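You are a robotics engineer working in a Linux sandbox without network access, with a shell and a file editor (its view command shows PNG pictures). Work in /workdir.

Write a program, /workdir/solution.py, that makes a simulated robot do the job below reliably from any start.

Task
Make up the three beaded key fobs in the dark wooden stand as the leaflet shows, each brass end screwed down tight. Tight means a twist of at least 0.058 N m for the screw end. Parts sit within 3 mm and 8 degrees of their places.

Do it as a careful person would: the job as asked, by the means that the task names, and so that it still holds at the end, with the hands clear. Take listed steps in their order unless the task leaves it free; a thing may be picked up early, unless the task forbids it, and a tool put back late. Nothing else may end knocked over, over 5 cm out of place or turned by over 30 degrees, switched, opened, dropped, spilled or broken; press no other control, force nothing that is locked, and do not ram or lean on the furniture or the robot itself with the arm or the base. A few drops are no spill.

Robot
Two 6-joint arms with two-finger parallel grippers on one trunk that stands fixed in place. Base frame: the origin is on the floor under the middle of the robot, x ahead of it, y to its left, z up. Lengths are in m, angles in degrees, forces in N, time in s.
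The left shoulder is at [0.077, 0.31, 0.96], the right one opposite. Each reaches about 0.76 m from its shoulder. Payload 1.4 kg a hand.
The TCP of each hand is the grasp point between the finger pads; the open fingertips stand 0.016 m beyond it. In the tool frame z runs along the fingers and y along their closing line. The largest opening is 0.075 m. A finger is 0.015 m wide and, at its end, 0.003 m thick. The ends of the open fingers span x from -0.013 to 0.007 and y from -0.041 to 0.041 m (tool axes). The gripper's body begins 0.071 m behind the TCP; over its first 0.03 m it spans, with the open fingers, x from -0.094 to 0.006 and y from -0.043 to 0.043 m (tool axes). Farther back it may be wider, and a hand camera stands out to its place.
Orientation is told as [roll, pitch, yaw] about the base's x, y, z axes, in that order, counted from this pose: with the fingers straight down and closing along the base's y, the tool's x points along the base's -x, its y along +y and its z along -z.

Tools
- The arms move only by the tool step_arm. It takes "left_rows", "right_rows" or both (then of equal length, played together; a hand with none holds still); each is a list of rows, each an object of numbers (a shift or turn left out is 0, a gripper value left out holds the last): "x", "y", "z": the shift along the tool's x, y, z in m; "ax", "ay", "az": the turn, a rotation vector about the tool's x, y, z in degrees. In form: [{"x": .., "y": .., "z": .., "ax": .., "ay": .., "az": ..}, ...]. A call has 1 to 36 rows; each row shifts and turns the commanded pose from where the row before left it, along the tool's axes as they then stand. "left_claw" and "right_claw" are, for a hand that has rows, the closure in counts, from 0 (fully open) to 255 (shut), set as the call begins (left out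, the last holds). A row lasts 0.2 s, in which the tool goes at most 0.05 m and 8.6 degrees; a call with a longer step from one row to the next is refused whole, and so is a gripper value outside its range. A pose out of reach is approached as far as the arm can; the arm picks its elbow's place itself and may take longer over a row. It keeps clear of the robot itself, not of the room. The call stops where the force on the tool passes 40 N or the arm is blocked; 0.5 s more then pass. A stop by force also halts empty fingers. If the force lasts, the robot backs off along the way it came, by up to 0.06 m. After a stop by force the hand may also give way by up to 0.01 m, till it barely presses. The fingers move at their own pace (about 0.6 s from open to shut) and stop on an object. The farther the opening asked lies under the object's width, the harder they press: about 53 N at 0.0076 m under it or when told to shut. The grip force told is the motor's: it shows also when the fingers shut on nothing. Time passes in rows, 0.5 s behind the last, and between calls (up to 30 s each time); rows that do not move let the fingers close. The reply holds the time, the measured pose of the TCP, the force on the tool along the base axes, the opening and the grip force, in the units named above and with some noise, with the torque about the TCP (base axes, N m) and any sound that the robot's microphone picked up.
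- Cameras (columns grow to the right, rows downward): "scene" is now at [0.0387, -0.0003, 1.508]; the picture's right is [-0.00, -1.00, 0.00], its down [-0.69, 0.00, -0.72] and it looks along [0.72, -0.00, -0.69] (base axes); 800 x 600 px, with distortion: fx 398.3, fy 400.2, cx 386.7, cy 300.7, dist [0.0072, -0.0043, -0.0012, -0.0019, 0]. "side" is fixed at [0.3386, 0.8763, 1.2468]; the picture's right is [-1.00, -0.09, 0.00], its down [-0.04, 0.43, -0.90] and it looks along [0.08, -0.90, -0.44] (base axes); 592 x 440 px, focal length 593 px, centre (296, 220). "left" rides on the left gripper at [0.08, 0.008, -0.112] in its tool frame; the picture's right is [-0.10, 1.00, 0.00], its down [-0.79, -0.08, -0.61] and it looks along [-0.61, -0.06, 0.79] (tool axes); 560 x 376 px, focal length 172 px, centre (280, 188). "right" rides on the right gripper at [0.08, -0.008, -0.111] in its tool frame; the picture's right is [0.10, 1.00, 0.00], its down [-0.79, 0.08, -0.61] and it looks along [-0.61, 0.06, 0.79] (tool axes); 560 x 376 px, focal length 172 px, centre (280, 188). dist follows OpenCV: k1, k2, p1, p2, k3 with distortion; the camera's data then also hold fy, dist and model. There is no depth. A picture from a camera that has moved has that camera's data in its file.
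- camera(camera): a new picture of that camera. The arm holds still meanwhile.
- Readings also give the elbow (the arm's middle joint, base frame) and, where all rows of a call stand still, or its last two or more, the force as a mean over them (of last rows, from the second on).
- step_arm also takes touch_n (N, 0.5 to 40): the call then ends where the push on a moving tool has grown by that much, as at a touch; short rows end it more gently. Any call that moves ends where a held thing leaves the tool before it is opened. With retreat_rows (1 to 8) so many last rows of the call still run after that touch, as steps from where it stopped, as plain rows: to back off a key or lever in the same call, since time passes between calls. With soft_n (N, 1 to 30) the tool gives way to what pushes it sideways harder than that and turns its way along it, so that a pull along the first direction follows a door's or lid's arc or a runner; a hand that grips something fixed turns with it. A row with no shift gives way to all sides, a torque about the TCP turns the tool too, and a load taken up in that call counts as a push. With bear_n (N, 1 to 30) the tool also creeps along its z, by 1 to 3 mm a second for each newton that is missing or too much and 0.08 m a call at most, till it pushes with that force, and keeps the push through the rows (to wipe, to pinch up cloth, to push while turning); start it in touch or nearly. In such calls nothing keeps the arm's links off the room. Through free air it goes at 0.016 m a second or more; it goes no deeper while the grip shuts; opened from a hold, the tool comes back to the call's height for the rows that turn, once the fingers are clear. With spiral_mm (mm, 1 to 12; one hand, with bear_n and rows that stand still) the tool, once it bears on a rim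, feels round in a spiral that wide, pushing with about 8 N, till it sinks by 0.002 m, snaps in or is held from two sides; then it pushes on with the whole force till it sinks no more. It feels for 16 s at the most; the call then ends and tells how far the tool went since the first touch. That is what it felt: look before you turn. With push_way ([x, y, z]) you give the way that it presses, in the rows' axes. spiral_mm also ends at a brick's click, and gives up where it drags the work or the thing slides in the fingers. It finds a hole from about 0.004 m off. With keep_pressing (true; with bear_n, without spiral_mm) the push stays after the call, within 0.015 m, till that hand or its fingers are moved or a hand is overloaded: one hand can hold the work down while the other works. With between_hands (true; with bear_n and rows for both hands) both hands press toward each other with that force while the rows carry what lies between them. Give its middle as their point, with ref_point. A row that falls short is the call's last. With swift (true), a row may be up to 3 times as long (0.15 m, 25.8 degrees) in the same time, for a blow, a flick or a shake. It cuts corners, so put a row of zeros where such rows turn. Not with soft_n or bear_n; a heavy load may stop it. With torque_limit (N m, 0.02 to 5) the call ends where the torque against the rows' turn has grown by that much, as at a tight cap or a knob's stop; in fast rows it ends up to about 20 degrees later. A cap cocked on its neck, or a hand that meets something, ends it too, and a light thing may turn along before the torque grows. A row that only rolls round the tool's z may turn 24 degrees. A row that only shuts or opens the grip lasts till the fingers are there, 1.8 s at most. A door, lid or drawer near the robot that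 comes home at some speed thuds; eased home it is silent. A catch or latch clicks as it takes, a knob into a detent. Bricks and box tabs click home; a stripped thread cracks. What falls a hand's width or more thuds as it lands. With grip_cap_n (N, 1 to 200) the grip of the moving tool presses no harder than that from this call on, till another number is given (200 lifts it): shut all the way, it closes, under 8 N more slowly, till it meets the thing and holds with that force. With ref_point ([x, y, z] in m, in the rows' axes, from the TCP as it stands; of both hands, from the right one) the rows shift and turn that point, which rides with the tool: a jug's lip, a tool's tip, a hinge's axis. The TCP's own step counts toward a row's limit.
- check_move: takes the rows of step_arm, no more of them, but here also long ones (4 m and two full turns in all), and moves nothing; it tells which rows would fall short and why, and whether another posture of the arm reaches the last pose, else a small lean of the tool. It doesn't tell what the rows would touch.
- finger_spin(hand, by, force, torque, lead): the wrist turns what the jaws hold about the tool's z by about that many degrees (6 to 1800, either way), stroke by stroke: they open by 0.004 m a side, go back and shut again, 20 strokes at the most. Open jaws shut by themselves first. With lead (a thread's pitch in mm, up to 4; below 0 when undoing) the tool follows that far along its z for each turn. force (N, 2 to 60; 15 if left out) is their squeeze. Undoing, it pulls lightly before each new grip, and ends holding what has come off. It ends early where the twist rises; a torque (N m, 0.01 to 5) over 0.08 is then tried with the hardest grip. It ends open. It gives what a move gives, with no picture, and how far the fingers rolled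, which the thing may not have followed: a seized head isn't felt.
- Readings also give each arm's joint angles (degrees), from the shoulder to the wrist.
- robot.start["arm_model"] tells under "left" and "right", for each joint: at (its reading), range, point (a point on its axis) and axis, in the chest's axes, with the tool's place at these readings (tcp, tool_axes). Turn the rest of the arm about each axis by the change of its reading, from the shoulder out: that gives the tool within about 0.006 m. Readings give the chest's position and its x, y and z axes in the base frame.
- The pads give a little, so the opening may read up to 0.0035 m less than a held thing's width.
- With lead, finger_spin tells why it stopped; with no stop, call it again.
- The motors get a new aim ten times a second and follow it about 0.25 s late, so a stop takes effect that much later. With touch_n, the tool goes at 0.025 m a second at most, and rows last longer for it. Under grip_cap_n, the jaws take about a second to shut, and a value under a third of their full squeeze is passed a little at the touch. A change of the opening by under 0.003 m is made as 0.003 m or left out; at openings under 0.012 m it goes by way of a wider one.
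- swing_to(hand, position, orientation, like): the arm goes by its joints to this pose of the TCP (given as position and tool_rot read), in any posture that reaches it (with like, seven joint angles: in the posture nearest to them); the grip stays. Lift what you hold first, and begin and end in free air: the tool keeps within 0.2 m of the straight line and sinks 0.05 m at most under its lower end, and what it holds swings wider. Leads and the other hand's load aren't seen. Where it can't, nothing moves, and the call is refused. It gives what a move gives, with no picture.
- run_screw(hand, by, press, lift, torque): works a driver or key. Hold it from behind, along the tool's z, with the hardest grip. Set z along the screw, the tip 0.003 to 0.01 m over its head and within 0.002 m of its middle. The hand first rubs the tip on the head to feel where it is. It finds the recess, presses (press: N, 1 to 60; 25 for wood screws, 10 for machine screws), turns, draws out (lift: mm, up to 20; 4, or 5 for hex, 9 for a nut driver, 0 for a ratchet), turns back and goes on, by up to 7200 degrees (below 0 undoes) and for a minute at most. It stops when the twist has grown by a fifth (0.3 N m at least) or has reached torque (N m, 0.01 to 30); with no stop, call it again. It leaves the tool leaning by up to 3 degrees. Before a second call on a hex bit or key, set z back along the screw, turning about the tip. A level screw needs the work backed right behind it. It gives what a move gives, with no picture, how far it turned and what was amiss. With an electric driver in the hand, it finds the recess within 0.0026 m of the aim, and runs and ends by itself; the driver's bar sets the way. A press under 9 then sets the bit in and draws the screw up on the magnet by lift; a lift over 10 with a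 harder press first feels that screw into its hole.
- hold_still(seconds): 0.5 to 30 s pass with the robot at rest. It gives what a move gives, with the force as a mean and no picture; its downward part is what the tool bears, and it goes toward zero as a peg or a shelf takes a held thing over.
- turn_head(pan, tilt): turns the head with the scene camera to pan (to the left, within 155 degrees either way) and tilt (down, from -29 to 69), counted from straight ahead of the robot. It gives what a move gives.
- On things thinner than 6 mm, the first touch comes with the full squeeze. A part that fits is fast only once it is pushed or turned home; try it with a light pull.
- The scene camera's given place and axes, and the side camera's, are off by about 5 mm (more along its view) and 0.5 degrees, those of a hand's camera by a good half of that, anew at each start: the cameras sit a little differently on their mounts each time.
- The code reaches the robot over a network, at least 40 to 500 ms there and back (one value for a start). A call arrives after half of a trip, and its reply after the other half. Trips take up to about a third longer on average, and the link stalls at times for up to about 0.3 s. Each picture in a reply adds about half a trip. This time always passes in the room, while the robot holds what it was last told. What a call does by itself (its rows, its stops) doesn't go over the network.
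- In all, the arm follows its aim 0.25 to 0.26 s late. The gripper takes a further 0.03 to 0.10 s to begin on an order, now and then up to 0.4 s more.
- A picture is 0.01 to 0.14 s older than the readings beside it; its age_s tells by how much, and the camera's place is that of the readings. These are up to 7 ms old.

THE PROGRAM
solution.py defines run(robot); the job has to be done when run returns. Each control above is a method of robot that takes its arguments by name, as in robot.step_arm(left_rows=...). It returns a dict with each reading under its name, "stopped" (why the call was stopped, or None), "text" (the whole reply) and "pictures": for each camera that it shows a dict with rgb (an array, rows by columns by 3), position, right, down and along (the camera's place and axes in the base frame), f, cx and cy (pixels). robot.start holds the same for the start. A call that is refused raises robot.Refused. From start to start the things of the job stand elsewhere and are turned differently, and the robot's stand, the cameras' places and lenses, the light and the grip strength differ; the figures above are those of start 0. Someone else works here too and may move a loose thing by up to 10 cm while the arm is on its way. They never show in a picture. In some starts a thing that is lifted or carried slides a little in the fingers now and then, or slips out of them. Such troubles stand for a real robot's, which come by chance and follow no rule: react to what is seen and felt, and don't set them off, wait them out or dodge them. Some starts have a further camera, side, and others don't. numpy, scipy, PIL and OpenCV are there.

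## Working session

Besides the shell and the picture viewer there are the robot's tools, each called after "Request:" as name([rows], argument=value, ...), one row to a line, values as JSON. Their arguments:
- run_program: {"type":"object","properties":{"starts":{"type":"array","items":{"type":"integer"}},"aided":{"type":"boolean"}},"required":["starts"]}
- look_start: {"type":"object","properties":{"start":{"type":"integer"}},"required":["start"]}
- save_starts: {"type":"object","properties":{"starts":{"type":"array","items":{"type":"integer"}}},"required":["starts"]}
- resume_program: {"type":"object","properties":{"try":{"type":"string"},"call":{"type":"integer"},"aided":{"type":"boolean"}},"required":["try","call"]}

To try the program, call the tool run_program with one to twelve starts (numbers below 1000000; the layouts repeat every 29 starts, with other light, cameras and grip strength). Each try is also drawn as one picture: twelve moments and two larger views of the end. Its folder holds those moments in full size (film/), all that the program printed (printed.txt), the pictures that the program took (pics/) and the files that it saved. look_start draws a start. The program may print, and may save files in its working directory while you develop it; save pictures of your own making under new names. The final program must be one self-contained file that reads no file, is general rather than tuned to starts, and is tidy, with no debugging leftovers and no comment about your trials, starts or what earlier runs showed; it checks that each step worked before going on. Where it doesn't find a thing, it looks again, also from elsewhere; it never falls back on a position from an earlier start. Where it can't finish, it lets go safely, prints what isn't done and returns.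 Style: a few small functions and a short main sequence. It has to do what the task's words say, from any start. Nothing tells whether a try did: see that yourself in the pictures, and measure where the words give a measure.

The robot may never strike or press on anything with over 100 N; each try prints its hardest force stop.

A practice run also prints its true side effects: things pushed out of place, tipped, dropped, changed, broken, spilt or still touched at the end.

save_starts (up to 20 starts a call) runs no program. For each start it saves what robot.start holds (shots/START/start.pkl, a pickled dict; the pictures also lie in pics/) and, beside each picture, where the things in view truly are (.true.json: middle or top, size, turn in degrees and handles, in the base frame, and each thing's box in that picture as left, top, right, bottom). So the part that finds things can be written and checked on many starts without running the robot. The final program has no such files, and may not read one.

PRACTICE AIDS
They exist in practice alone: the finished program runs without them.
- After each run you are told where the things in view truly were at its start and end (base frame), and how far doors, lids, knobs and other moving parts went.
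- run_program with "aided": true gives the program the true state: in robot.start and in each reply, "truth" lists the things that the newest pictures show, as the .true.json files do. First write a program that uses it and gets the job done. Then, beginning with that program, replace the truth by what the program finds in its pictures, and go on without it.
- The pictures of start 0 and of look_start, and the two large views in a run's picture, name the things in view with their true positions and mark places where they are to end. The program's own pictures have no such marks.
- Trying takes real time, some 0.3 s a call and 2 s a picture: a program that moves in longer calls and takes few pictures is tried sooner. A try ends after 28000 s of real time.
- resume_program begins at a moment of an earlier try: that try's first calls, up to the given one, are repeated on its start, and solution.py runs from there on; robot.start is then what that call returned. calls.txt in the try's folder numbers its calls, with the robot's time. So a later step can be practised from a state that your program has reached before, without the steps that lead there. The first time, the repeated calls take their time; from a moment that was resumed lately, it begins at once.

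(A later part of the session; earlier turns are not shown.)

```bash
cd /workdir && sed -n 1,420p solution.py
```

```text
"""Makes up three beaded key fobs: bars into the stand, beads layer by layer, brass ends screwed tight."""
import collections
import copy
import itertools

import cv2
import numpy as np
from scipy import ndimage as ndi
from scipy.spatial.transform import Rotation

EX, EY, EZ = np.eye(3)

JOINT_RANGE = np.radians([[-148, 173], [-88, 118], [2, 175], [-88, 88], [2, 178], [-118, 118]])
JOINT_PLAY = np.radians([0.11, 0, 0, 0, 0.04, 0.04])
# Spread of an arm's errors: base turn and shift, camera shift and turn, joint offsets, gains and play.
ERROR_SPREAD = np.r_[[0.02] * 3, [0.02] * 3, [0.003] * 3, [0.006] * 3, [0.03] * 6, [0.006] * 6, [0.5] * 6]
FINGERTIP = np.array([0.0073, 0, 0.0116])
GRIP_POINT, PAD = np.array([0.0042, 0, 0.0146]), np.array([0.003, 0, 0.0125])
# Balls (x, y, z, radius; tool axes) round the camera, its bracket, the body and the half-open fingers.
HAND = np.array([[.087, 0, -.121, .022], [.05, 0, -.125, .02], [-.008, .03, -.085, .016], [-.008, -.03, -.085, .016],
                 [0, .021, .008, .004], [0, -.021, .008, .004], [-.002, .025, -.012, .008], [-.002, -.025, -.012, .008]])
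OPEN, AJAR, SHUT, WIDEST_GAP = 125, 160, 255, 0.075
BEARING_LAG = 0.011

MAT_Z, TRAY_Z, HOLDER_TOP, STAND_TOP = 0.741, 0.7445, 0.7615, 0.7664
MAT_PITCH = np.array([0.02593, 0.02533])
MAT_HALF = np.array([0.24, 0.40])
SURVEY_STEP = 0.0015
STAND_DOT = np.array([-0.018, 0.1105])
SLOT_Y = (0.075, 0.0, -0.075)
HOLDER_SIZE = np.array([0.058, 0.170])
BAR_SOCKETS = [(0.009, y) for y in (0.05, 0.0, -0.05)]
TAB, COLLAR = 0.018, 0.004
TRAVEL_Z = 0.875
HEAD_POSES = ((-3, 56), (-3, 56), (-16, 50), (10, 50))


class Trouble(Exception):
    """A step did not work out and may be tried again."""


class Unfinished(Exception):
    """The job cannot go on."""


def check(holds, complaint):
    if not holds:
        raise Trouble(complaint)


# ---------------------------------------------------------------- geometry

def turn(vector):
    return cv2.Rodrigues(np.asarray(vector, float))[0]


def turn_of(matrix):
    return Rotation.from_matrix(matrix).as_rotvec()


def tool_axes(roll, pitch, yaw):
    return Rotation.from_euler('xyz', [roll, pitch, yaw], degrees=True).as_matrix() * [-1, 1, -1]


def aim(heading, tilt):
    """Tool axes with the fingers leaning out by tilt toward heading and closing level."""
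    return turn(EZ * np.radians(heading)) @ turn(-EY * np.radians(tilt)) * [-1, 1, -1]


def heading_of(rot):
    return np.degrees(np.arctan2(-rot[0, 1], rot[1, 1]))


def tilt_of(rot):
    return np.degrees(np.arccos(-rot[2, 2]))


def ahead_of(rot):
    return np.cross(rot[:, 1], EZ)


def shoulder(side):
    return np.array([0.06, 0.3 * side, 0.96])


def forward(side, q):
    """TCP, tool axes, and a point on and the axis of each joint."""
    points = np.array([[0, 0, 0], [.02, 0, 0], [.02, 0, .264], [-.04, 0, .509], [-.04, 0, .583], [-.04, 0, .583]])
    axes = np.array([-side * EZ, EY, EY, EY, -side * EX, EY])
    rot, shift = np.eye(3), shoulder(side)
    for j in range(6):
        step = turn(axes[j] * q[j])
        point, points[j], axes[j] = points[j].copy(), rot @ points[j] + shift, rot @ axes[j]
        shift, rot = shift + rot @ (point - step @ point), rot @ step
    return rot @ [0.004, -side * 0.1663, 0.583] + shift, rot @ np.array([EX, side * EZ, -side * EY]).T, points, axes


def inverse(side, p, rot):
    """Joint angles for a tool pose, or None out of reach."""
    wrist = p - 0.1663 * rot[:, 2] - 0.044 * rot[:, 0] - shoulder(side)
    azimuth = np.arctan2(wrist[1], wrist[0])
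    m = turn(-EZ * azimuth) @ rot @ np.array([EX, side * EZ, -side * EY])
    pitch = np.arctan2(-side * m[0, 1], -side * m[2, 1]) % (2 * np.pi)
    x, z = np.hypot(*wrist[:2]) - 0.02 - 0.074 * np.sin(pitch), wrist[2] - 0.074 * np.cos(pitch)
    upper, lower, crank = 0.264, np.hypot(0.06, 0.245), np.arctan2(0.06, 0.245)
    cosine = (x * x + z * z - upper ** 2 - lower ** 2) / (2 * upper * lower)
    if abs(cosine) > 1:
        return None
    bend = np.arccos(cosine)
    lift = np.arctan2(x, z) - np.arctan2(lower * np.sin(bend), upper + lower * np.cos(bend))
    q = np.array([-side * azimuth, lift, bend + crank, pitch - lift - bend - crank,
                  np.arccos(np.clip(m[1, 1], -1, 1)), np.arctan2(-side * m[1, 0], side * m[1, 2])])
    return q if np.all((q > JOINT_RANGE[:, 0]) & (q < JOINT_RANGE[:, 1])) else None


# ---------------------------------------------------------------- pictures

class View:
    """A picture with its camera's pose."""

    def __init__(self, picture):
        self.rgb, self.at = picture['rgb'], np.array(picture['position'])
        u, _, v = np.linalg.svd(np.array([picture['right'], picture['down'], picture['along']]).T)
        self.rot = u @ v
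        self.focal = np.array([picture['f'], picture.get('fy', picture['f'])])
        self.centre = np.array([picture['cx'], picture['cy']]) - 0.5
        self.lens = np.array(picture.get('dist', np.zeros(5)))
        self.image = cv2.GaussianBlur(self.rgb.astype(np.float32), (0, 0), 0.5)

    def pixel(self, points):
        d = (np.asarray(points) - self.at) @ self.rot
        x, y = np.moveaxis(d[..., :2] / np.maximum(d[..., 2:], 1e-4), -1, 0)
        if self.lens.any():
            k1, k2, p1, p2, k3 = self.lens
            r = np.minimum(x * x + y * y, 2.0)
            gain = 1 + k1 * r + k2 * r * r + k3 * r ** 3
            x, y = x * gain + 2 * p1 * x * y + p2 * (r + 2 * x * x), y * gain + p1 * (r + 2 * y * y) + 2 * p2 * x * y
        return np.stack([x, y], -1) * self.focal + self.centre

    def rays(self, uv):
        xy = (np.asarray(uv) - self.centre) / self.focal
        return np.concatenate([xy, np.ones_like(xy[..., :1])], -1)

    def sample(self, uv):
        """Colours at a table of pixel places; black outside the picture."""
        return cv2.remap(self.image, uv.astype(np.float32), None, cv2.INTER_CUBIC).clip(0)

    def from_above(self, z, centre, half, step):
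        """The picture's logarithm laid onto a level plane, and the place of each of its pixels."""
        ticks = [c + np.arange(-round(h / step), round(h / step) + 1) * step for c, h in zip(centre, half)]
        points = np.stack(np.broadcast_arrays(ticks[0][:, None], ticks[1], z), -1)
        return np.log(self.sample(self.pixel(points)) + 8), points


def mat_lines(view):
    """Rays to points on the mat's grid lines, the coordinate that each line fixes, and weights."""
    grey, soft = cv2.GaussianBlur(view.image.mean(2), (0, 0), 0.5), cv2.GaussianBlur(view.image, (0, 0), 2.0)
    level, log = soft.mean(2) + 8, np.log(soft + 8)
    edge = np.abs(cv2.Sobel(log, -1, 1, 0)).max(2) + np.abs(cv2.Sobel(log, -1, 0, 1)).max(2)
    v, u = np.mgrid[:grey.shape[0], :grey.shape[1]].astype(np.float32)
    rays = view.rays(np.stack([u, v], -1)).astype(np.float32)
    near = -rays @ view.rot[2] > (view.at[2] - MAT_Z) / 0.45 * np.linalg.norm(rays, axis=2)
    plain, warm = near & (ndi.maximum_filter(edge, 3) < 0.28) & (level > 35), log[..., 0] - log[..., 2]
    plain[:3] = plain[-3:] = plain[:, :3] = plain[:, -3:] = False
    plain &= warm < np.percentile(np.r_[warm[plain], 0], 10) + 0.14
    fine = (grey - cv2.GaussianBlur(grey, (0, 0), 2.0)) / level * plain
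    found = []
    for axis in (0, 1):
        along = (view.rot[1 - axis, :2] - rays[..., :2] * view.rot[1 - axis, 2]).astype(np.float32)
        tx, ty = cv2.split(along / (np.linalg.norm(along, axis=2, keepdims=True) + 1e-9))
        ridge = sum(cv2.remap(fine, u + k * tx, v + k * ty, cv2.INTER_LINEAR) for k in np.linspace(-9, 9, 13).tolist()) / 13
        low, high = (cv2.remap(ridge, u - k * ty, v + k * tx, cv2.INTER_CUBIC) for k in (-1, 1))
        floor = max(0.003, -np.percentile(np.r_[ridge[plain], 0], 10))
        top = plain & (ridge > floor) & (ridge > low) & (ridge > high)
        shift = 0.5 * (high - low)[top] / (2 * ridge - low - high)[top]
        found.append(np.c_[view.rays(np.c_[u[top] - shift * ty[top], v[top] + shift * tx[top]]),
                           np.full(top.sum(), axis), np.minimum(ridge[top] / floor - 0.7, 2.0) / 2])
    found = np.vstack(found)
    return found[:, :3], found[:, 3].astype(int), found[:, 4]


def line_direction(rays, weights, axis):
    """The way that one family of grid lines runs, searched round the base axis."""
    rays = rays / np.linalg.norm(rays, axis=1)[:, None]

    def sharpness(tip):
        angle = np.arctan2(rays[:, axis] - tip[0] * rays[:, 1 - axis], tip[1] * rays[:, 1 - axis] - rays[:, 2])
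        return (np.diff(np.convolve(np.bincount(((angle + 3.2) * bins).astype(int), weights, 3), [1, 2, 1])) ** 2).sum()

    best = np.zeros(2)
    for step, count, bins in ((0.75, 12, 215), (0.2, 4, 345)):
        steps = np.radians(np.arange(-count, count + 1) * step)
        best = max(best + np.stack(np.meshgrid(steps, steps), -1).reshape(-1, 2), key=sharpness)
    way = np.ones(3)
    way[axis], way[2] = best
    return way / np.linalg.norm(way)


def seek_mat(view, origin):
    """A copy of a view whose pose is degrees and centimetres off, set onto the nearest fit of the grid."""
    view = copy.copy(view)
    rays, axis, weights = mat_lines(view)
    along_y, along_x = (line_direction(rays[axis == a] @ view.rot.T, weights[axis == a], a) for a in (0, 1))
    u, _, v = np.linalg.svd(np.array([along_x, along_y, np.cross(along_x, along_y)]))
    view.rot = u @ v @ view.rot
    rays, axis, weights = mat_lines(view)
    rays = rays @ view.rot.T
    heights = view.at[2] - MAT_Z + np.arange(-0.025, 0.025, 0.0004)
    waves = np.array([np.exp(2j * np.pi / MAT_PITCH[a] * np.outer(heights, rays[axis == a, a] / -rays[axis == a, 2]))
                      @ weights[axis == a] for a in (0, 1)])
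    best = np.abs(waves).sum(0).argmax()
    xy = origin - np.angle(waves[:, best]) / (2 * np.pi) * MAT_PITCH
    view.at = np.r_[xy + np.round((view.at[:2] - xy) / MAT_PITCH) * MAT_PITCH, MAT_Z + heights[best]]
    return view


def fit_mat(view, origin):
    """A copy of a view with its pose fitted to the grid, that pose's covariance and the share of points that fit."""
    view = copy.copy(view)
    rays, axis, weights = mat_lines(view)
    across, rows, moved = np.eye(3)[axis], np.arange(len(axis)), np.zeros(6)
    prior = np.diag(np.r_[[0.02] * 3, [0.004] * 3] ** -2) * 5
    for width in (3, 3, 2, 2, 1.5, 1.2, 1, 1):
        way, height = rays @ view.rot.T, view.at[2] - MAT_Z
        hit = view.at[axis] - way[rows, axis] * height / np.minimum(way[:, 2], -1e-3)
        line = origin[axis] + np.round((hit - origin[axis]) / MAT_PITCH[axis]) * MAT_PITCH[axis]
        normal = across * height + np.outer(line - view.at[axis], EZ)
        scale = view.focal[0] / (np.linalg.norm((normal @ view.rot)[:, :2], axis=1) + 1e-9)
        miss = (normal * way).sum(1) * scale
        slope = np.c_[np.cross(way, normal), -across[:, :2] * way[:, 2:], way[rows, axis]] * scale[:, None]
        usable = weights * (-0.025 * way[:, 2] * scale > 6)
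        trust = usable / (1 + (miss / width) ** 2) ** 2
        info = slope.T @ (slope * trust[:, None]) + prior
        step = -np.linalg.solve(info, slope.T @ (trust * miss) + prior @ moved)
        view.rot, view.at, moved = turn(step[:3]) @ view.rot, view.at + step[3:], moved + step
    view.spread, view.share = 5 * np.linalg.inv(info), trust.sum() / (usable.sum() + 60)
    return view


def find_stand(views, centre, half):
    """The middle of the dark stand, by its wood and its white dot; None if it does not show."""
    logs, places = zip(*(view.from_above(STAND_TOP, centre, np.add(half, (0.04, 0.13)), 0.001) for view in views))
    log, points = np.median(logs, 0), places[0]
    red = log[..., 0] - log[..., 1]
    wood, white = cv2.blur(np.clip((red - 0.15) / 0.15, 0, 1), (250, 64)), log.mean(2) - red
    dot = cv2.GaussianBlur(white, (0, 0), 3) - cv2.GaussianBlur(white, (0, 0), 8)
    score = (wood ** 2 * np.roll(dot, -np.round(STAND_DOT * 1000).astype(int), (0, 1)))[40:-40, 130:-130]
    return points[40:-40, 130:-130, :2].reshape(-1, 2)[score.argmax()] if score.max() > 0.3 else None


def find_fingertips(views, near):
    """The pixels of the fingers' ends, which stay dark while the background changes."""
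    grey, tips = np.percentile([view.image.mean(2) for view in views], 80, axis=0).astype(np.float32), []
    for uv in near:
        patch = cv2.resize(cv2.getRectSubPix(grey, (31, 31), uv.tolist()), None, fx=8, fy=8, interpolation=cv2.INTER_CUBIC)
        labels, _ = ndi.label(patch < np.percentile(patch, [3, 60]).mean())
        rows, columns = np.nonzero(labels == np.bincount(labels[-1], minlength=2)[1:].argmax() + 1)
        tips.append(uv + (np.array([columns[rows < rows.min() + 16].mean(), rows.min()]) + 0.5) / 8 - 15.5)
    return np.array(tips)


# ---------------------------------------------------------------- parts

def lathe(radius, low, high, bottom=0.0, top=0.0):
    """Points on an upright round body whose rims are rounded off."""
    rim, ring = np.linspace(0, np.pi / 2, 5), np.linspace(0, 2 * np.pi, 32, endpoint=False)
    r = np.r_[radius - bottom + bottom * np.sin(rim), radius - top + top * np.cos(rim)][:, None]
    z = np.r_[low + bottom - bottom * np.cos(rim), high - top + top * np.sin(rim)][:, None]
    return np.stack(np.broadcast_arrays(r * np.cos(ring), r * np.sin(ring), z), -1).reshape(-1, 3)


def slot_outline(yaw):
    return [np.array([[x, y, 0] for x in (-0.0017, 0.0017) for y in (-0.0075, 0.0075)]) @ turn(EZ * np.radians(yaw)).T]


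# A shape: its convex pieces, its height, the gap that the fingers read on it, and how high the fingertips take it.
Shape = collections.namedtuple('Shape', 'name pieces height gap hold')
BARREL = Shape('barrel', [lathe(.0081, 0, .0155, .0032, .0032), lathe(.0027, .0152, .0152)], .015, .0156, .0035)
DISC = Shape('disc', [lathe(.0102, 0, .0105, .003, .003), lathe(.0027, .0102, .0102)], .010, .0196, .0025)
END = Shape('end', [lathe(.0078, 0, .0155, .0018, .0053)], .0155, .0152, .005)
BAR = Shape('bar', [lathe(.0063, .018, .0215, 0, .001), lathe(.0018, .026, .090)], .090, .003, .055)
BAR_HEAD = [np.vstack([BAR.pieces[0], lathe(.007, 0, .018, .006) * [0.2, 1, 1]]), lathe(.0018, .026, .046)]

# Logarithms of red and of blue over green, and of brightness, all against the mat.
COLOURS = [('black', (0.09, -0.08, -0.4)), ('white', (0.06, -0.06, 0.5)), ('red', (0.8, -0.13, -0.35)),
           ('orange', (0.8, -0.42, -0.3)), ('brown', (0.36, -0.34, -0.4)), ('yellow', (0.22, -0.92, 0.0)),
           ('yellow', (0.1, -0.65, 0.25)), ('green', (-0.22, -0.52, -0.45)), ('blue', (-0.19, 0.48, -0.45)),
           ('purple', (0.33, 0.42, -0.3))]
Blob = collections.namedtuple('Blob', 'foot colour ground strength')


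def outline(view, points):
    """Pixels about evenly spread round a convex piece, and the outward normals there."""
    uv = view.pixel(points)
    hull = uv[cv2.convexHull(uv.astype(np.float32), returnPoints=False)[:, 0]]
    hull = np.r_[hull, hull[:1]]
    along = np.r_[0, np.cumsum(np.linalg.norm(np.diff(hull, axis=0), axis=1))]
    stops = np.linspace(0, along[-1], int(np.clip(along[-1], 8, 60)), endpoint=False)
    edge = np.c_[np.interp(stops, along, hull[:, 0]), np.interp(stops, along, hull[:, 1])]
    way = np.roll(edge, -1, 0) - np.roll(edge, 1, 0)
    return edge, way[:, ::-1] * [1, -1] / (np.linalg.norm(way, axis=1)[:, None] + 1e-9)


def contrast(view, pieces, foot, offsets, probe=0.8):
    """How sharply a shape's outline shows in a picture, for each offset from its foot."""
    scores = []
    for piece in pieces:
        middle, (edge, normal) = foot + piece.mean(0), outline(view, foot + piece)
        uv = edge + (view.pixel(middle + offsets) - view.pixel(middle))[:, None]
        outer, inner = (view.sample(uv + way * probe * normal) + 25 for way in (1, -1))
        scores.append(np.sqrt(np.linalg.norm(np.log(outer / inner), axis=2).clip(0, 0.8)))
    return np.hstack(scores).mean(1)


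def shows(view, pieces, foot):
    return contrast(view, pieces, foot, np.zeros((1, 3)))[0]


def grid(half, step, axes=(EX, EY)):
    ticks = np.arange(-round(half / step), round(half / step) + 1) * step
    return np.stack(np.meshgrid(ticks, ticks), -1).reshape(-1, 2) @ np.array(axes)


def locate(views, pieces, guess, reach, axes=(EX, EY)):
    """The foot near a guess, along two axes, at which the outline fits the pictures best, and how well."""
    foot = np.array(guess, float)
    for half, step, probe in ((reach, 0.001, 1.2), (0.002, 0.0004, 0.8), (0.0004, 0.0001, 0.8)):
        offsets = grid(half, step, axes)
        scores = np.mean([contrast(view, pieces, foot, offsets, probe) for view in views], 0)
        foot += offsets[scores.argmax()]
    return foot, scores.max()


def spot_bead(view, shape, guess, reach):
    """The rough foot of a standing bead near a guess, by its outline and by its bore, which is darker than its rim."""
    offsets, top = grid(reach, 0.001), guess + shape.height * EZ
    shift = (view.pixel(top + offsets) - view.pixel(top))[:, None]
    rim, bore = (np.log(view.sample(view.pixel(top + lathe(radius, 0, 0)[:32:4]) + shift).mean(2) + 25)
                 for radius in (0.0048, 0.0008))
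    shade = (np.percentile(rim, 25, axis=1) - bore.mean(1)).clip(0, 0.8)
    scores = contrast(view, shape.pieces, guess, offsets, 1.2) + 0.4 * shade - 400 * (offsets ** 2).sum(1)
    return guess + offsets[scores.argmax()]


def tint(log):
    return np.stack([log[..., 0] - log[..., 1], log[..., 2] - log[..., 1], log.mean(-1)], -1)


def mat_tint(view, stand):
    """The tint of the mat, which is the bluest large thing in view."""
    tints = tint(view.from_above(MAT_Z, stand, MAT_HALF, 0.005)[0]).reshape(-1, 3)
    tints = tints[tints[:, 2] > 3.9]
    warm = tints[:, 0] - tints[:, 1]
    return np.median(tints[warm <= np.percentile(warm, 40)], 0)


def colour_miss(colour, name):
    return min(np.linalg.norm((colour - value) / (0.1, 0.13, 0.35)) for other, value in COLOURS if other == name)


def colour_name(colour):
    return min((name for name, _ in COLOURS), key=lambda name: colour_miss(colour, name))


def part_colour(view, shape, foot, stand):
    """The hue of a standing part's side and the brightness of its top, which is in the hand's shade."""
    side, top = (np.median(tint(np.log(view.sample(view.pixel(foot + lathe(radius, z, z)[:32])[None])[0] + 8)), 0)
                 for radius, z in ((0.004, 0.3 * shape.height), (0.0052, shape.height)))
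    return np.r_[side[:2], top[2] + 0.5] - mat_tint(view, stand)


def stack_rise(before, after, foot):
    """By how much the beads on a bar have risen from one picture to another."""
    def stripes(view, rise):
        toward = (view.at - foot) * [1, 1, 0] / np.linalg.norm((view.at - foot)[:2])
        line = foot + 0.008 * toward + np.outer(np.arange(0.008, 0.056, 0.0005) + rise, EZ)
        band = line[:, None] + np.outer([-0.003, 0, 0.003], np.cross(toward, EZ))
        return tint(np.log(view.sample(view.pixel(band)) + 8)).mean(1) * (1, 1, 0.4)

    return min(np.arange(-0.004, 0.016, 0.0005), key=lambda rise: np.abs(stripes(after, rise) - stripes(before, 0)).mean())


def ring_mean(image, inner, outer):
    x, y = np.mgrid[-14:15, -14:15] * SURVEY_STEP
    kernel = (np.abs(np.hypot(x / 1.15, y) - (inner + outer) / 2) <= (outer - inner) / 2).astype(np.float32)
    return cv2.filter2D(image, -1, kernel / kernel.sum())


def stand_out(tints):
    """How well a bead-sized spot stands out from an even ground round it, at each place; 0 where it hardly does."""
    ground, square = ring_mean(tints, 0.013, 0.017), (tints ** 2).sum(2)
    level = (ground ** 2).sum(2)
    rough = np.sqrt((ring_mean(square, 0.013, 0.017) - level).clip(0))
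    apart = np.sqrt((ring_mean(square, 0, 0.009) - 2 * (ring_mean(tints, 0, 0.009) * ground).sum(2) + level).clip(0))
    strength = cv2.GaussianBlur(apart / (rough + 0.04), (0, 0), 1)
    return strength * (strength > 1.5)


def bore_depth(tints):
    """How much darker each place is than all of a small ring round it; 0 where that is too little for a bore."""
    ring = np.abs(np.hypot(*np.mgrid[-4:5, -4:5]) * SURVEY_STEP - 0.005) < 0.0006
    depth = ndi.minimum_filter(tints[..., 2], footprint=ring) - tints[..., 2]
    return depth * (depth > 0.2)


def find_blobs(view, stand, z, rating):
    """The spots on a level plane at which a rating of its tints peaks."""
    log, points = view.from_above(z, stand - (0.03, 0), (0.21, MAT_HALF[1]), SURVEY_STEP)
    tints, blobs = (tint(log) - mat_tint(view, stand)).astype(np.float32), []
    strength, colours = rating(tints), ring_mean(tints, 0.0025, 0.0065)
    ring = (lathe(0.015 / SURVEY_STEP, 0, 0)[:32, :2] * (1.15, 1)).round().astype(int)
    peaks = (strength == ndi.maximum_filter(strength, 13)) & (strength > 0)
    for place in map(tuple, np.argwhere(peaks[3:-3, 3:-3]) + 3):
        ground = np.median(tints[tuple((ring + place).clip(0, np.subtract(peaks.shape, 1)).T)], 0)
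        level = TRAY_Z if ground[2] + 2 * (ground[0] - ground[1]) > 0.4 else MAT_Z + 0.0005
        blobs.append(Blob(np.r_[points[place][:2], level], colours[place], ground, strength[place]))
    return blobs


def find_holder(view, stand):
```

View /workdir/v/a.png

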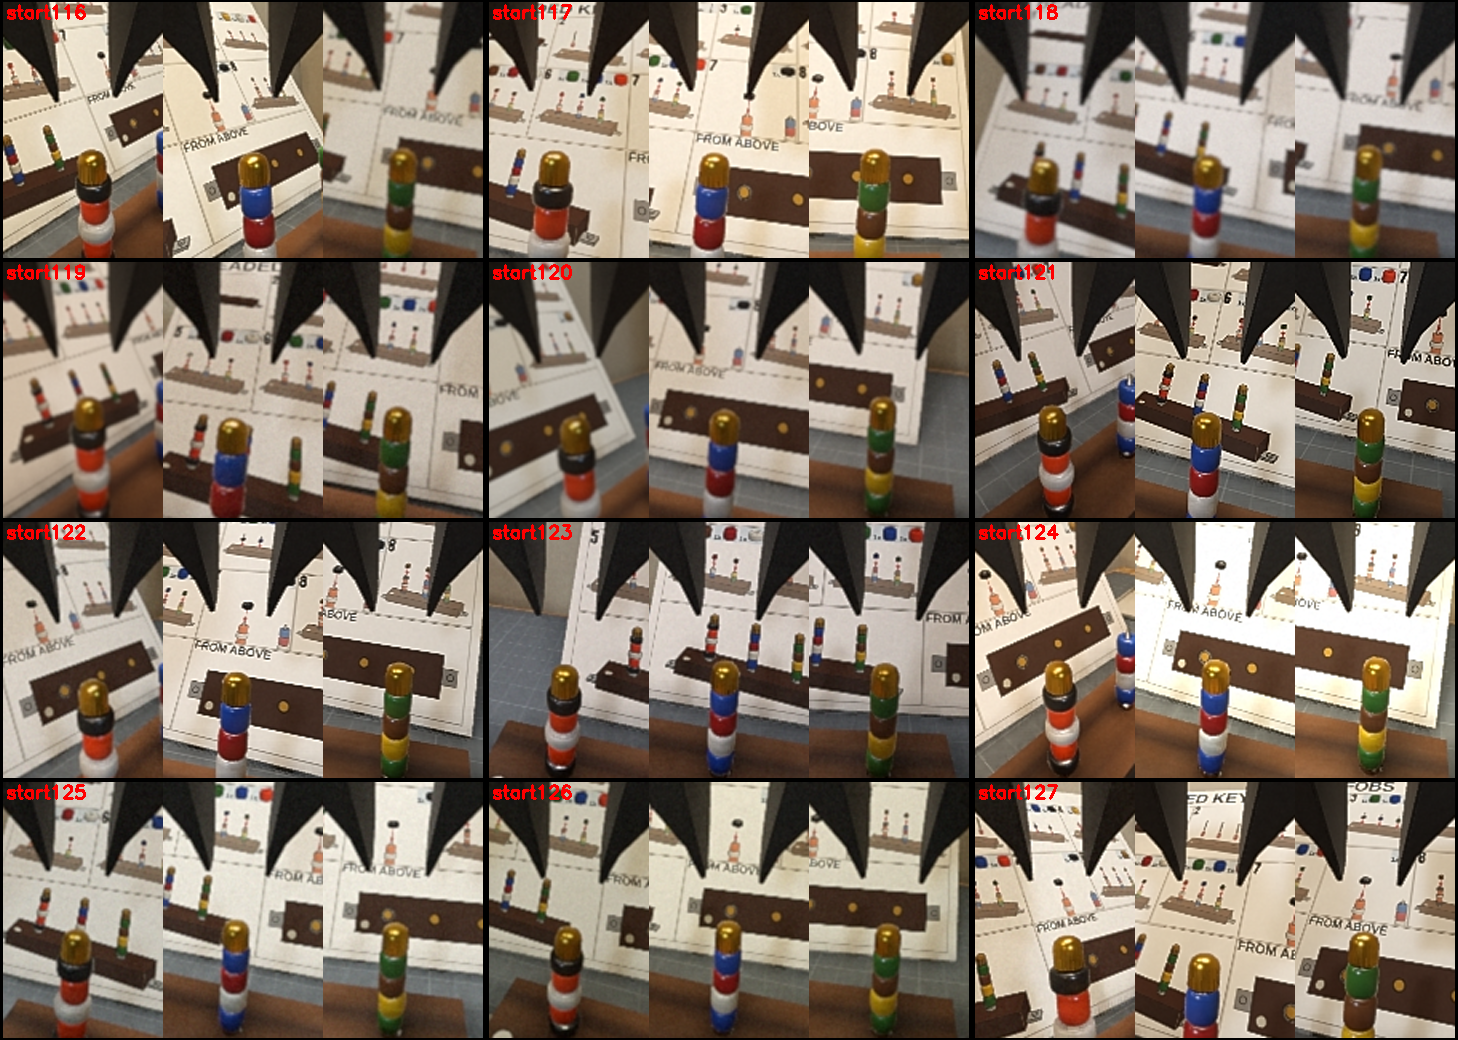

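```bash
cd /workdir && sed -n 420,860p solution.py
```

```text
def find_holder(view, stand):
    """The middle and the yaw of the light wooden holder, or None."""
    log, points = view.from_above(HOLDER_TOP, stand, MAT_HALF, SURVEY_STEP)
    tints, found = tint(log) - mat_tint(view, stand), [(0.012, None)]
    small, large = (cv2.getStructuringElement(cv2.MORPH_ELLIPSE, (size, size)) for size in (11, 19))
    for warmth in (0.24, 0.29, 0.34):
        wood = ((tints[..., 0] - tints[..., 1] > warmth) & (tints[..., 2] > 0.05)).astype(np.uint8)
        wood = cv2.morphologyEx(wood, cv2.MORPH_CLOSE, small, borderType=cv2.BORDER_CONSTANT, borderValue=0)
        labels, count = ndi.label(cv2.morphologyEx(wood, cv2.MORPH_OPEN, large, borderValue=0))
        for label in range(1, count + 1):
            middle, size, angle = cv2.minAreaRect(points[labels == label][:, :2].astype(np.float32) * 1000)
            if (labels == label).sum() * (SURVEY_STEP * 1000) ** 2 > 0.85 * np.prod(size):
                yaw = (angle + 90 * (size[0] > size[1]) + 90) % 180 - 90
                found.append((np.abs(np.sort(size) / 1000 - HOLDER_SIZE).max(), (np.array(middle) / 1000, yaw)))
    return min(found, key=lambda item: item[0])[1]


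# ---------------------------------------------------------------- arms

class Arm:
    """One arm, with the difference between its readings and its true pose learnt from the mat's grid."""

    def __init__(self, bench, name):
        self.bench, self.robot, self.name, self.side = bench, bench.robot, name, 1 if name == 'left' else -1
        self.errors, self.doubt, self.sights = np.zeros(len(ERROR_SPREAD)), np.diag(ERROR_SPREAD ** 2), []
        self.play, self.q, self.drifts = np.zeros(6), None, []
        self.tcp_shift, self.strain, self.held, self.errand = np.zeros(3), np.zeros(3), None, None
        start = self.robot.start
        view, rot = View(start['pictures'][name]), tool_axes(*start[name + '_tool_rot'])
        self.mount = rot.T @ (view.at - start[name + '_position']), rot.T @ view.rot
        self.read(start)

    def read(self, reply):
        self.reply, self.gap = reply, reply[self.name + '_finger_gap']
        self.set_told(np.array(reply[self.name + '_position']), tool_axes(*reply[self.name + '_tool_rot']))

    def stopped_by(self, words):
        return words in (self.reply.get('stopped') or '')

    def set_told(self, p, rot):
        q = inverse(self.side, p, rot)
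        if q is None:
            q = np.radians(np.delete(self.reply[self.name + '_joint angles'], 2))
        self.play = self.play if self.q is None else self.play_at(q)
        self.q, self.told = q, (p, rot)
        self.p, self.rot = self.true_pose(q, self.play)

    def play_at(self, q):
        return np.clip(self.play + self.q - q, -JOINT_PLAY, JOINT_PLAY)

    def model(self, q, play):
        """Tool pose, camera pose, and how the camera pose changes with the errors."""
        e, base = self.errors, shoulder(self.side)
        terms = np.hstack([np.eye(6), np.diag(q - np.radians([0, 40, 80, 30, 90, 0])), np.diag(play)])
        p, rot, points, axes = forward(self.side, q + play + terms @ e[12:])
        at, look = p + rot @ (self.mount[0] + e[6:9]), rot @ self.mount[1] @ turn(e[9:12])
        slope = np.block([[np.eye(3), np.zeros((3, 6)), look, axes.T @ terms],
                          [np.cross(np.eye(3), at - base).T, np.eye(3), rot, np.zeros((3, 3)),
                           np.cross(axes, at - points).T @ terms]])
        lean, foot = turn(e[:3]), base + e[3:6]
        return lean @ (p + rot @ self.tcp_shift - base) + foot, lean @ rot, lean @ (at - base) + foot, lean @ look, slope

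    def true_pose(self, q, play):
        """The model's tool pose, set right by what the latest pictures from like postures showed."""
        p, rot = self.model(q, play)[:2]
        fix, total = np.zeros(6), 0.01
        for age, (posture, drift) in enumerate(self.drifts):
            weight = 0.35 ** age * np.exp(-4 * np.sum((q - posture) ** 2))
            fix, total = fix + weight * drift, total + weight
        return p + fix[3:] / total, turn(fix[:3] / total) @ rot

    def refit(self):
        info, pull = np.diag(ERROR_SPREAD ** -2), -self.errors / ERROR_SPREAD ** 2
        for q, play, rot, at, weight in self.sights[:10] + self.sights[10:][-50:]:
            _, _, model_at, model_rot, slope = self.model(q, play)
            miss = np.r_[turn_of(rot @ model_rot.T), at - model_at]
            trust = 1 / (1 + miss @ weight @ miss / 40) if len(self.sights) > 8 else 1
            info, pull = info + trust * slope.T @ weight @ slope, pull + trust * slope.T @ weight @ miss
        self.doubt = np.linalg.inv(info)
        self.errors = self.errors + self.doubt @ pull

    def learn(self, fit):
        """Takes a camera pose from the grid into the model, unless it may belong to another square."""
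        noise = np.diag(np.r_[[0.0012] * 3, [0.0004] * 3] ** 2)
        _, _, at, rot, slope = self.model(self.q, self.play)
        miss = np.r_[turn_of(fit.rot @ rot.T), fit.at - at]
        odds = miss @ np.linalg.solve(slope @ self.doubt @ slope.T + fit.spread + 2 * noise, miss)
        if fit.share < (0.4 if len(self.sights) > 4 else 0.6) or odds > (160 if fit.share > 0.6 else 40):
            return
        self.sights.append((self.q, self.play, fit.rot, fit.at, np.linalg.inv(fit.spread + noise)))
        for _ in range(1 if len(self.sights) > 8 else 4):
            self.refit()
        p, _, at, rot, _ = self.model(self.q, self.play)
        noise = noise * max(1, odds / 4)
        fix = noise @ np.linalg.solve(fit.spread + noise, np.r_[turn_of(fit.rot @ rot.T), fit.at - at])
        self.drifts = [(self.q, np.r_[fix[:3], fix[3:] + np.cross(fix[:3], p - at)])] + self.drifts[:5]

    def pose_view(self, view):
        """Gives a picture just taken the true pose of the hand and of its camera."""
        self.p, self.rot = view.tool = self.true_pose(self.q, self.play)
        view.at = self.p + self.rot @ (self.mount[0] + self.errors[6:9] - self.tcp_shift)
        view.rot = self.rot @ self.mount[1] @ turn(self.errors[9:12])
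        return view

    def look(self):
        """A picture of the hand's camera, taken once the arm is at rest, with its true pose."""
        for _ in range(4):
            reply, before, origin = self.robot.camera(camera=self.name), self.told[0], self.bench.origin
            view = View(reply['pictures'][self.name])
            rot = view.rot @ self.mount[1].T
            self.set_told(view.at - rot @ self.mount[0], rot)
            if np.linalg.norm(self.told[0] - before) < 0.0005:
                break
        fit = fit_mat(self.pose_view(view), origin)
        if len(self.sights) < 6:
            fit = max(fit, fit_mat(seek_mat(view, origin), origin), key=lambda fit: fit.share)
        self.learn(fit)
        self.pose_view(view)
        return view

    def shift_frame(self, shift):
        self.errors[3:6] += shift
        self.sights = [(q, play, rot, at + shift, weight) for q, play, rot, at, weight in self.sights]
        self.set_told(*self.told)

    def measure_fingers(self, views):
        """Puts the TCP where the open fingers show in the pictures."""
        view, (p, rot) = views[-1], views[-1].tool
        rays = view.rays(find_fingertips(views, view.pixel(p + (FINGERTIP + np.outer([1, -1], EY) * 0.0385) @ rot.T)))
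        rays = rays @ view.rot.T @ rot
        rays = rays / rays[:, 2:]
        middle = rot.T @ (view.at - p) + rays.mean(0) * 0.0775 / np.linalg.norm(rays[0] - rays[1])
        if np.abs(middle - FINGERTIP).max() < 0.005:
            self.tcp_shift = self.tcp_shift + middle - FINGERTIP

    def rough_joints(self, p, rot):
        base, lean = shoulder(self.side), turn(self.errors[:3])
        q = inverse(self.side, lean.T @ (p - base - self.errors[3:6]) + base, lean.T @ rot)
        return None if q is None else q - self.errors[12:18]

    def joints_for(self, p, rot):
        """The readings at which the tool truly has this pose, or None out of reach."""
        q = self.rough_joints(p, rot)
        if q is None:
            return None
        for _ in range(3):
            got_p, got_rot = self.true_pose(q, self.play_at(q))
            tcp, _, points, axes = forward(self.side, q)
            slope, miss = np.vstack([axes.T, np.cross(axes, tcp - points).T]), np.r_[turn_of(rot @ got_rot.T), p - got_p]
            q = q + np.linalg.solve(slope.T @ slope + 1e-6 * np.eye(6), slope.T @ miss)
        return q if np.all((q > JOINT_RANGE[:, 0]) & (q < JOINT_RANGE[:, 1])) else None

    def rows_through(self, path):
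        rows, last, (p, rot) = [], self.q, self.told
        for q in path:
            end_p, end_rot = forward(self.side, q)[:2]
            count = int(max(np.linalg.norm(end_p - p) / 0.035, np.linalg.norm(turn_of(end_rot @ rot.T)) / 0.125,
                            np.abs(q - last).max() / 0.15)) + 1
            for share in np.arange(1, count + 1) / count:
                next_p, next_rot = forward(self.side, last + (q - last) * share)[:2]
                step = np.r_[rot.T @ (next_p - p), np.degrees(turn_of(rot.T @ next_rot))]
                rows.append(dict(zip(('x', 'y', 'z', 'ax', 'ay', 'az'), step.tolist())))
                p, rot = next_p, next_rot
            last = q
        return rows

    def send(self, path, claw=None, wait=0, **options):
        """Sets the claw, waits some rows and goes through a list of joint readings; tells whether it got through."""
        rows = [{'x': 0.0}] * wait + self.rows_through(path)
        if claw is not None:
            options[self.name + '_claw'] = claw
        for first in range(0, len(rows), 36):
            try:
                self.read(self.robot.step_arm(**{self.name + '_rows': rows[first:first + 36]}, **options))
            except self.robot.Refused as refusal:
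                raise Trouble(f'a move was refused: {refusal}') from refusal
            if self.reply['stopped']:
                return False
        return True

    def move(self, p, rot=None, step=0.03, **options):
        """Goes straight to a true pose. What it falls short by adds up in strain."""
        rot = self.rot if rot is None else rot
        spin = turn_of(rot @ self.rot.T)
        count = int(max(np.linalg.norm(p - self.p) / step, np.linalg.norm(spin) / 0.11)) + 1
        path = [self.joints_for(self.p + (p - self.p) * share, turn(spin * share) @ self.rot)
                for share in np.arange(1, count + 1) / count]
        check(path[-1] is not None, 'a place is out of reach')
        check(self.send([q for q in path if q is not None], **options), 'the arm was stopped')
        self.strain = self.strain + p - self.p

    def place_of(self, point):
        return self.p + self.rot @ point

    def bring(self, point, goal, rot, **options):
        """Takes a point that rides with the tool to a goal."""
        self.move(goal - rot @ point, rot, **options)

    def creep(self, point, goal, rot, step=0.0025, push=BEARING_LAG):
        """Lowers a point to a goal in short steps, steering gently; False if it comes to bear first."""
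        while self.place_of(point)[2] > goal[2] + step / 2:
            if self.strain[2] < -push:
                return False
            here = self.place_of(point)
            self.bring(point, here + (goal - here) * [0.6, 0.6, 0] - step * EZ, rot)
        return True

    def lower(self, point, goal, rot, run_up=0.012, **options):
        """Comes down to just over a goal and creeps the rest of the way."""
        self.bring(point, goal + run_up * EZ, rot, step=0.008)
        self.strain = np.zeros(3)
        return self.creep(point, goal, rot, **options)

    def ease(self):
        """Takes back most of the push."""
        self.move(self.p - self.strain * [0.5, 0.5, 0.7])

    def grip(self, force):
        check(self.send([], SHUT, wait=6, grip_cap_n=force), 'the arm was stopped')

    def let_go(self):
        self.send([], AJAR, wait=3)
        self.held = None

    def rise(self, point=GRIP_POINT):
        """Lifts a point that rides with the tool to the height for travel."""
        lack = TRAVEL_Z + 0.004 - self.place_of(point)[2]
        if lack > 0.008:
            inward = (shoulder(self.side) - self.p) * [1, 1, 0]
            goals = [self.p + lack * EZ + share * inward for share in (0, 0.01, 0.025, 0.05, 0.1)]
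            self.move(next((goal for goal in goals if self.joints_for(goal, self.rot) is not None), goals[-1]), step=0.012)

    def travel(self, point, goal, rot, **options):
        """Carries a point over everything to above a goal, keeping in front of the leaflet."""
        self.rise(point)
        here, front = self.place_of(point), self.bench.stand[0]
        if here[0] > front + 0.02 and abs(here[1] - goal[1]) > 0.03:
            self.bring(point, np.r_[front - 0.01, here[1], TRAVEL_Z], self.rot)
        self.bring(point, np.r_[goal[:2], TRAVEL_Z], rot, **options)

    def park(self):
        """Goes back beside the trunk, out of the scene camera's way."""
        beside = 0.0 if self.bench.stand is None else self.bench.stand[1] * self.side
        home = np.array([0.22, self.side * max(0.3, beside + (0.40 if self.side > 0 else 0.33)), 0.95])
        if np.linalg.norm(home - self.p) > 0.03:
            self.rise()
            self.move(home, aim(0, 0))

    def calibrate(self):
        """Looks at the mat from several postures to learn the arm's errors."""
        far, views = min(self.bench.stand[0] - 0.06, 0.54), []
        for x, y, z, swing, tilt in ((.44, .14, .92, 0, 18), (.45, .12, .9, 15, 25), (.48, .16, .91, -20, 35),
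                                     (far, .08, .91, 0, 45), (.44, 0, .9, -20, 20), (far - .02, -.03, .9, 15, 42),
                                     (.48, .24, .89, 15, 25), (.42, .1, .89, -10, 10)):
            p = np.array([x, y * self.side, z])
            rot = aim(self.bearing(p) + swing * self.side, tilt)
            if self.joints_for(p, rot) is not None:
                self.move(p, rot, claw=0)
                views.append(self.look())
        check(len(self.sights) > 4, "the mat's grid does not show")
        self.measure_fingers(views)
        return views

    def bearing(self, p):
        away = p - shoulder(self.side)
        return np.degrees(np.arctan2(away[1], away[0]))


# ---------------------------------------------------------------- the bench

class Bench:
    """The robot and what it knows of the table."""

    def __init__(self, robot):
        self.robot, self.origin, self.stand = robot, np.zeros(2), None
        self.arms, self.anchored = [Arm(self, 'right'), Arm(self, 'left')], []
        self.scene, self.holder, self.beads, self.ends, self.tried, self.failures = None, None, [], [], [], 0
        self.sockets, self.slots, self.stacks, self.screwed = list(BAR_SOCKETS), [], [[], [], []], [0.0, 0.0, 0.0]

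    def look_over(self, pan, tilt):
        for arm in self.arms:
            arm.park()
        self.robot.turn_head(pan=pan, tilt=tilt)
        self.scene = View(self.robot.camera(camera='scene')['pictures']['scene'])

    def settle_in(self):
        """Finds the stand and ties both arms to it."""
        for pose in HEAD_POSES:
            if self.stand is None:
                self.look_over(*pose)
                self.stand = find_stand([self.scene], (0.58, -0.05), (0.2, 0.25))
        check(self.stand is not None, 'the stand is not to be seen')
        self.slots = [np.r_[self.stand + (0, y), STAND_TOP] for y in SLOT_Y]
        for arm in self.arms:
            if arm not in self.anchored:
                self.anchor(arm, arm.calibrate())
                arm.park()

    def anchor(self, arm, views):
        """Picks, of the grid's like squares, the one that puts the stand where the scene camera saw it."""
        seen = find_stand(views, self.stand, (0.06, 0.06))
        check(seen is not None, "the stand does not show in the hand's pictures")
        shift = self.stand - seen
        if self.anchored:
            shift = np.round(shift / MAT_PITCH) * MAT_PITCH
        else:
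            self.origin = self.origin + shift
        arm.shift_frame(np.r_[shift, 0])
        self.anchored.append(arm)

    def survey(self):
        """Finds the loose things anew, with the head turned another way after each failed try."""
        self.look_over(*HEAD_POSES[self.failures % len(HEAD_POSES)])
        self.holder = find_holder(self.scene, self.stand) or self.holder
        check(self.holder is not None, 'the holder is not to be seen')
        self.beads = self.find_beads()
        self.ends = [np.r_[blob.foot[:2], HOLDER_TOP]
                     for blob in find_blobs(self.scene, self.stand, HOLDER_TOP + 0.007, stand_out)
                     if self.over_holder(blob.foot, 0.003) and blob.colour[1] - blob.ground[1] < -0.27]

    def on_holder(self, place, z):
        middle, yaw = self.holder
        return np.r_[middle, z] + turn(EZ * np.radians(yaw)) @ np.r_[place, 0]

    def over_holder(self, point, margin):
        local = turn(-EZ * np.radians(self.holder[1])) @ (point - self.on_holder((0, 0), 0))
        return np.all(np.abs(local[:2]) < HOLDER_SIZE / 2 + margin)

    def tries_at(self, foot):
        """The headings from which a part at that place has been tried in this step."""
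        return np.array([heading_of(plan.first) for plan in self.tried if np.linalg.norm(foot - plan.source) < 0.015])

    def tip(self, fob):
        return self.slots[fob] + (BAR.height - TAB) * EZ

    def seat(self, fob, level):
        """Where the foot of the bead with that number belongs; the bar counts as the first part."""
        return self.slots[fob] + (COLLAR + sum(shape.height for shape in self.stacks[fob][1:level])) * EZ

    def is_bead(self, blob):
        """Whether a blob is coloured like a bead and lies on a tray or the mat, off the holder and the leaflet."""
        away = blob.foot[:2] - self.stand
        return (not self.over_holder(blob.foot, (0.012, 0.008))
                and blob.ground[0] < 0.24 and away[0] < (-0.035 if abs(away[1]) < 0.15 else 0.16)
                and colour_miss(blob.colour, colour_name(blob.colour)) < 3.5)

    def find_beads(self):
        """The beads that stand out from their ground, and those that, beside a bolder one, show only by their bore."""
        beads = list(filter(self.is_bead, find_blobs(self.scene, self.stand, 0.751, stand_out)))
        for blob in filter(self.is_bead, find_blobs(self.scene, self.stand, 0.757, bore_depth)):
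            known = [colour_name(bead.colour) for bead in beads if np.linalg.norm(bead.foot - blob.foot) < 0.016]
            if colour_name(blob.colour) not in known + ['black']:
                beads.append(blob)
        return beads

    def columns(self, spare):
        """Upright cylinders (x, y, radius, top) round all that stands about, but for what stands at spare."""
        wide = [(*self.stand + (0, y), 0.034, STAND_TOP) for y in np.linspace(-0.11, 0.11, 9)]
        wide += [(*self.on_holder((0, y), 0)[:2], 0.032, HOLDER_TOP) for y in np.linspace(-0.06, 0.06, 5)]
        thin = [(*bead.foot[:2], 0.0105, bead.foot[2] + BARREL.height) for bead in self.beads]
        thin += [(*foot[:2], 0.009, foot[2] + END.height) for foot in self.ends]
        thin += [(*self.on_holder(socket, 0)[:2], 0.004, TRAY_Z + BAR.height) for socket in self.sockets]
        thin += [(*self.tip(fob)[:2], 0.011, self.tip(fob)[2] + 0.012) for fob in range(3) if self.stacks[fob]]
        return np.array(wide + [column for column in thin if np.linalg.norm(column[:2] - spare[:2]) > 0.015])

    def free_spots(self):
        """Places on the bare mat in front of the stand."""
        log, points = self.scene.from_above(MAT_Z, self.stand - (0.12, 0), (0.12, 0.3), 0.005)
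        tints = tint(log) - mat_tint(self.scene, self.stand)
        bare = np.pad((np.abs(tints[..., 2]) < 0.3) & (np.abs(tints[..., :2]).max(2) < 0.09), 1)
        room = ndi.distance_transform_edt(bare)[1:-1, 1:-1] * 0.005
        return points[::4, ::4][room[::4, ::4] > 0.032] + 0.0005 * EZ


# ---------------------------------------------------------------- planning

TILTS, HEADINGS = np.arange(22, 53, 3.0), np.arange(-72, 73, 6.0)
Plan = collections.namedtuple('Plan', 'cost arm source first second hold')


def stretch_cost(arm, point, rot):
    """How near the arm is to the end of its reach with its grip at a point."""
    q = arm.rough_joints(point - rot @ GRIP_POINT, rot)
    if q is None or min((q - JOINT_RANGE[:, 0]).min(), (JOINT_RANGE[:, 1] - q).min()) < 0.07 or q[2] < 0.56:
        return np.inf
    return (max(0.95 - q[2], 0) / 0.18) ** 2


def pose_cost(arm, point, heading, tilt, columns, top):
    """How awkward it is to come down on a point this way."""
    rot = aim(heading, tilt)
    cost = stretch_cost(arm, point, rot)
    if cost == np.inf:
        return cost
    balls = point + (HAND[:, :3] - GRIP_POINT) @ rot.T
    across = np.linalg.norm(balls[:, None, :2] - columns[:, :2], axis=2) - columns[:, 2]
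    room = np.hypot(across.clip(0), (balls[:, 2:] - columns[:, 3]).clip(0)).min(1) - HAND[:, 3]
    room[0] = min(room[0], balls[0, 2] - HAND[0, 3] - TRAY_Z - 0.006)
    if room.min() < 0.002:
        return np.inf
    return (max(cost, stretch_cost(arm, np.r_[point[:2], top], rot)) + (((0.012 - room).clip(0) / 0.004) ** 2).sum()
            + ((heading - arm.bearing(point)) / 22) ** 2 + ((tilt - 32) / 18) ** 2)


def pose_costs(bench, arm, foot, hold, yaw=0.0):
    """The costs of all tilts and headings at a place; headings that have failed there cost more."""
    columns, point = bench.columns(foot), foot + hold * EZ
    failed = 6 * np.exp(-((HEADINGS[:, None] + yaw - bench.tries_at(foot)) / 20) ** 2).sum(1)
    return failed + [[pose_cost(arm, point, heading + yaw, tilt, columns, TRAVEL_Z + hold) for heading in HEADINGS]
                     for tilt in TILTS]


def plan_carry(bench, arm, source, target, hold, yaw=None):
    """The tool axes to take a part with and to set it down with; with yaw, the part must turn back by that much."""
    first, second = pose_costs(bench, arm, source, hold, yaw or 0.0), pose_costs(bench, arm, target, hold)
    total = first[:, :, None] + second[:, None, :]
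    if yaw is not None:
        total = np.where(np.eye(len(HEADINGS)), total, np.inf)
    tilt, start, end = np.unravel_index(total.argmin(), total.shape)
    return Plan(total.min(), arm, source, aim(HEADINGS[start] + (yaw or 0.0), TILTS[tilt]),
                aim(HEADINGS[end], TILTS[tilt]), hold)


def cheapest(plans):
    plan = min(plans, key=lambda plan: plan.cost, default=None)
    return plan if plan and plan.cost < np.inf else None


def plan_relay(bench, source, target, hold):
    """A plan to a free spot from which the other arm can go on, and that spot."""
    first, second = sorted(bench.arms, key=lambda arm: np.linalg.norm(source - shoulder(arm.side)))
    spots = sorted(bench.free_spots(), key=lambda spot: max(np.linalg.norm(spot - shoulder(side)) for side in (1, -1)))
    options = []
    for spot in spots[:24:2]:
        plan = plan_carry(bench, first, source, spot, hold)
        options.append((plan.cost + plan_carry(bench, second, spot, target, hold).cost, plan, spot))
    return min(options, key=lambda option: option[0], default=(np.inf, None, None))


def plan_strokes(bench, arm, point, tilts, stretch):
    """The width, the tilt and the two headings of the widest easy turn about a point."""
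```

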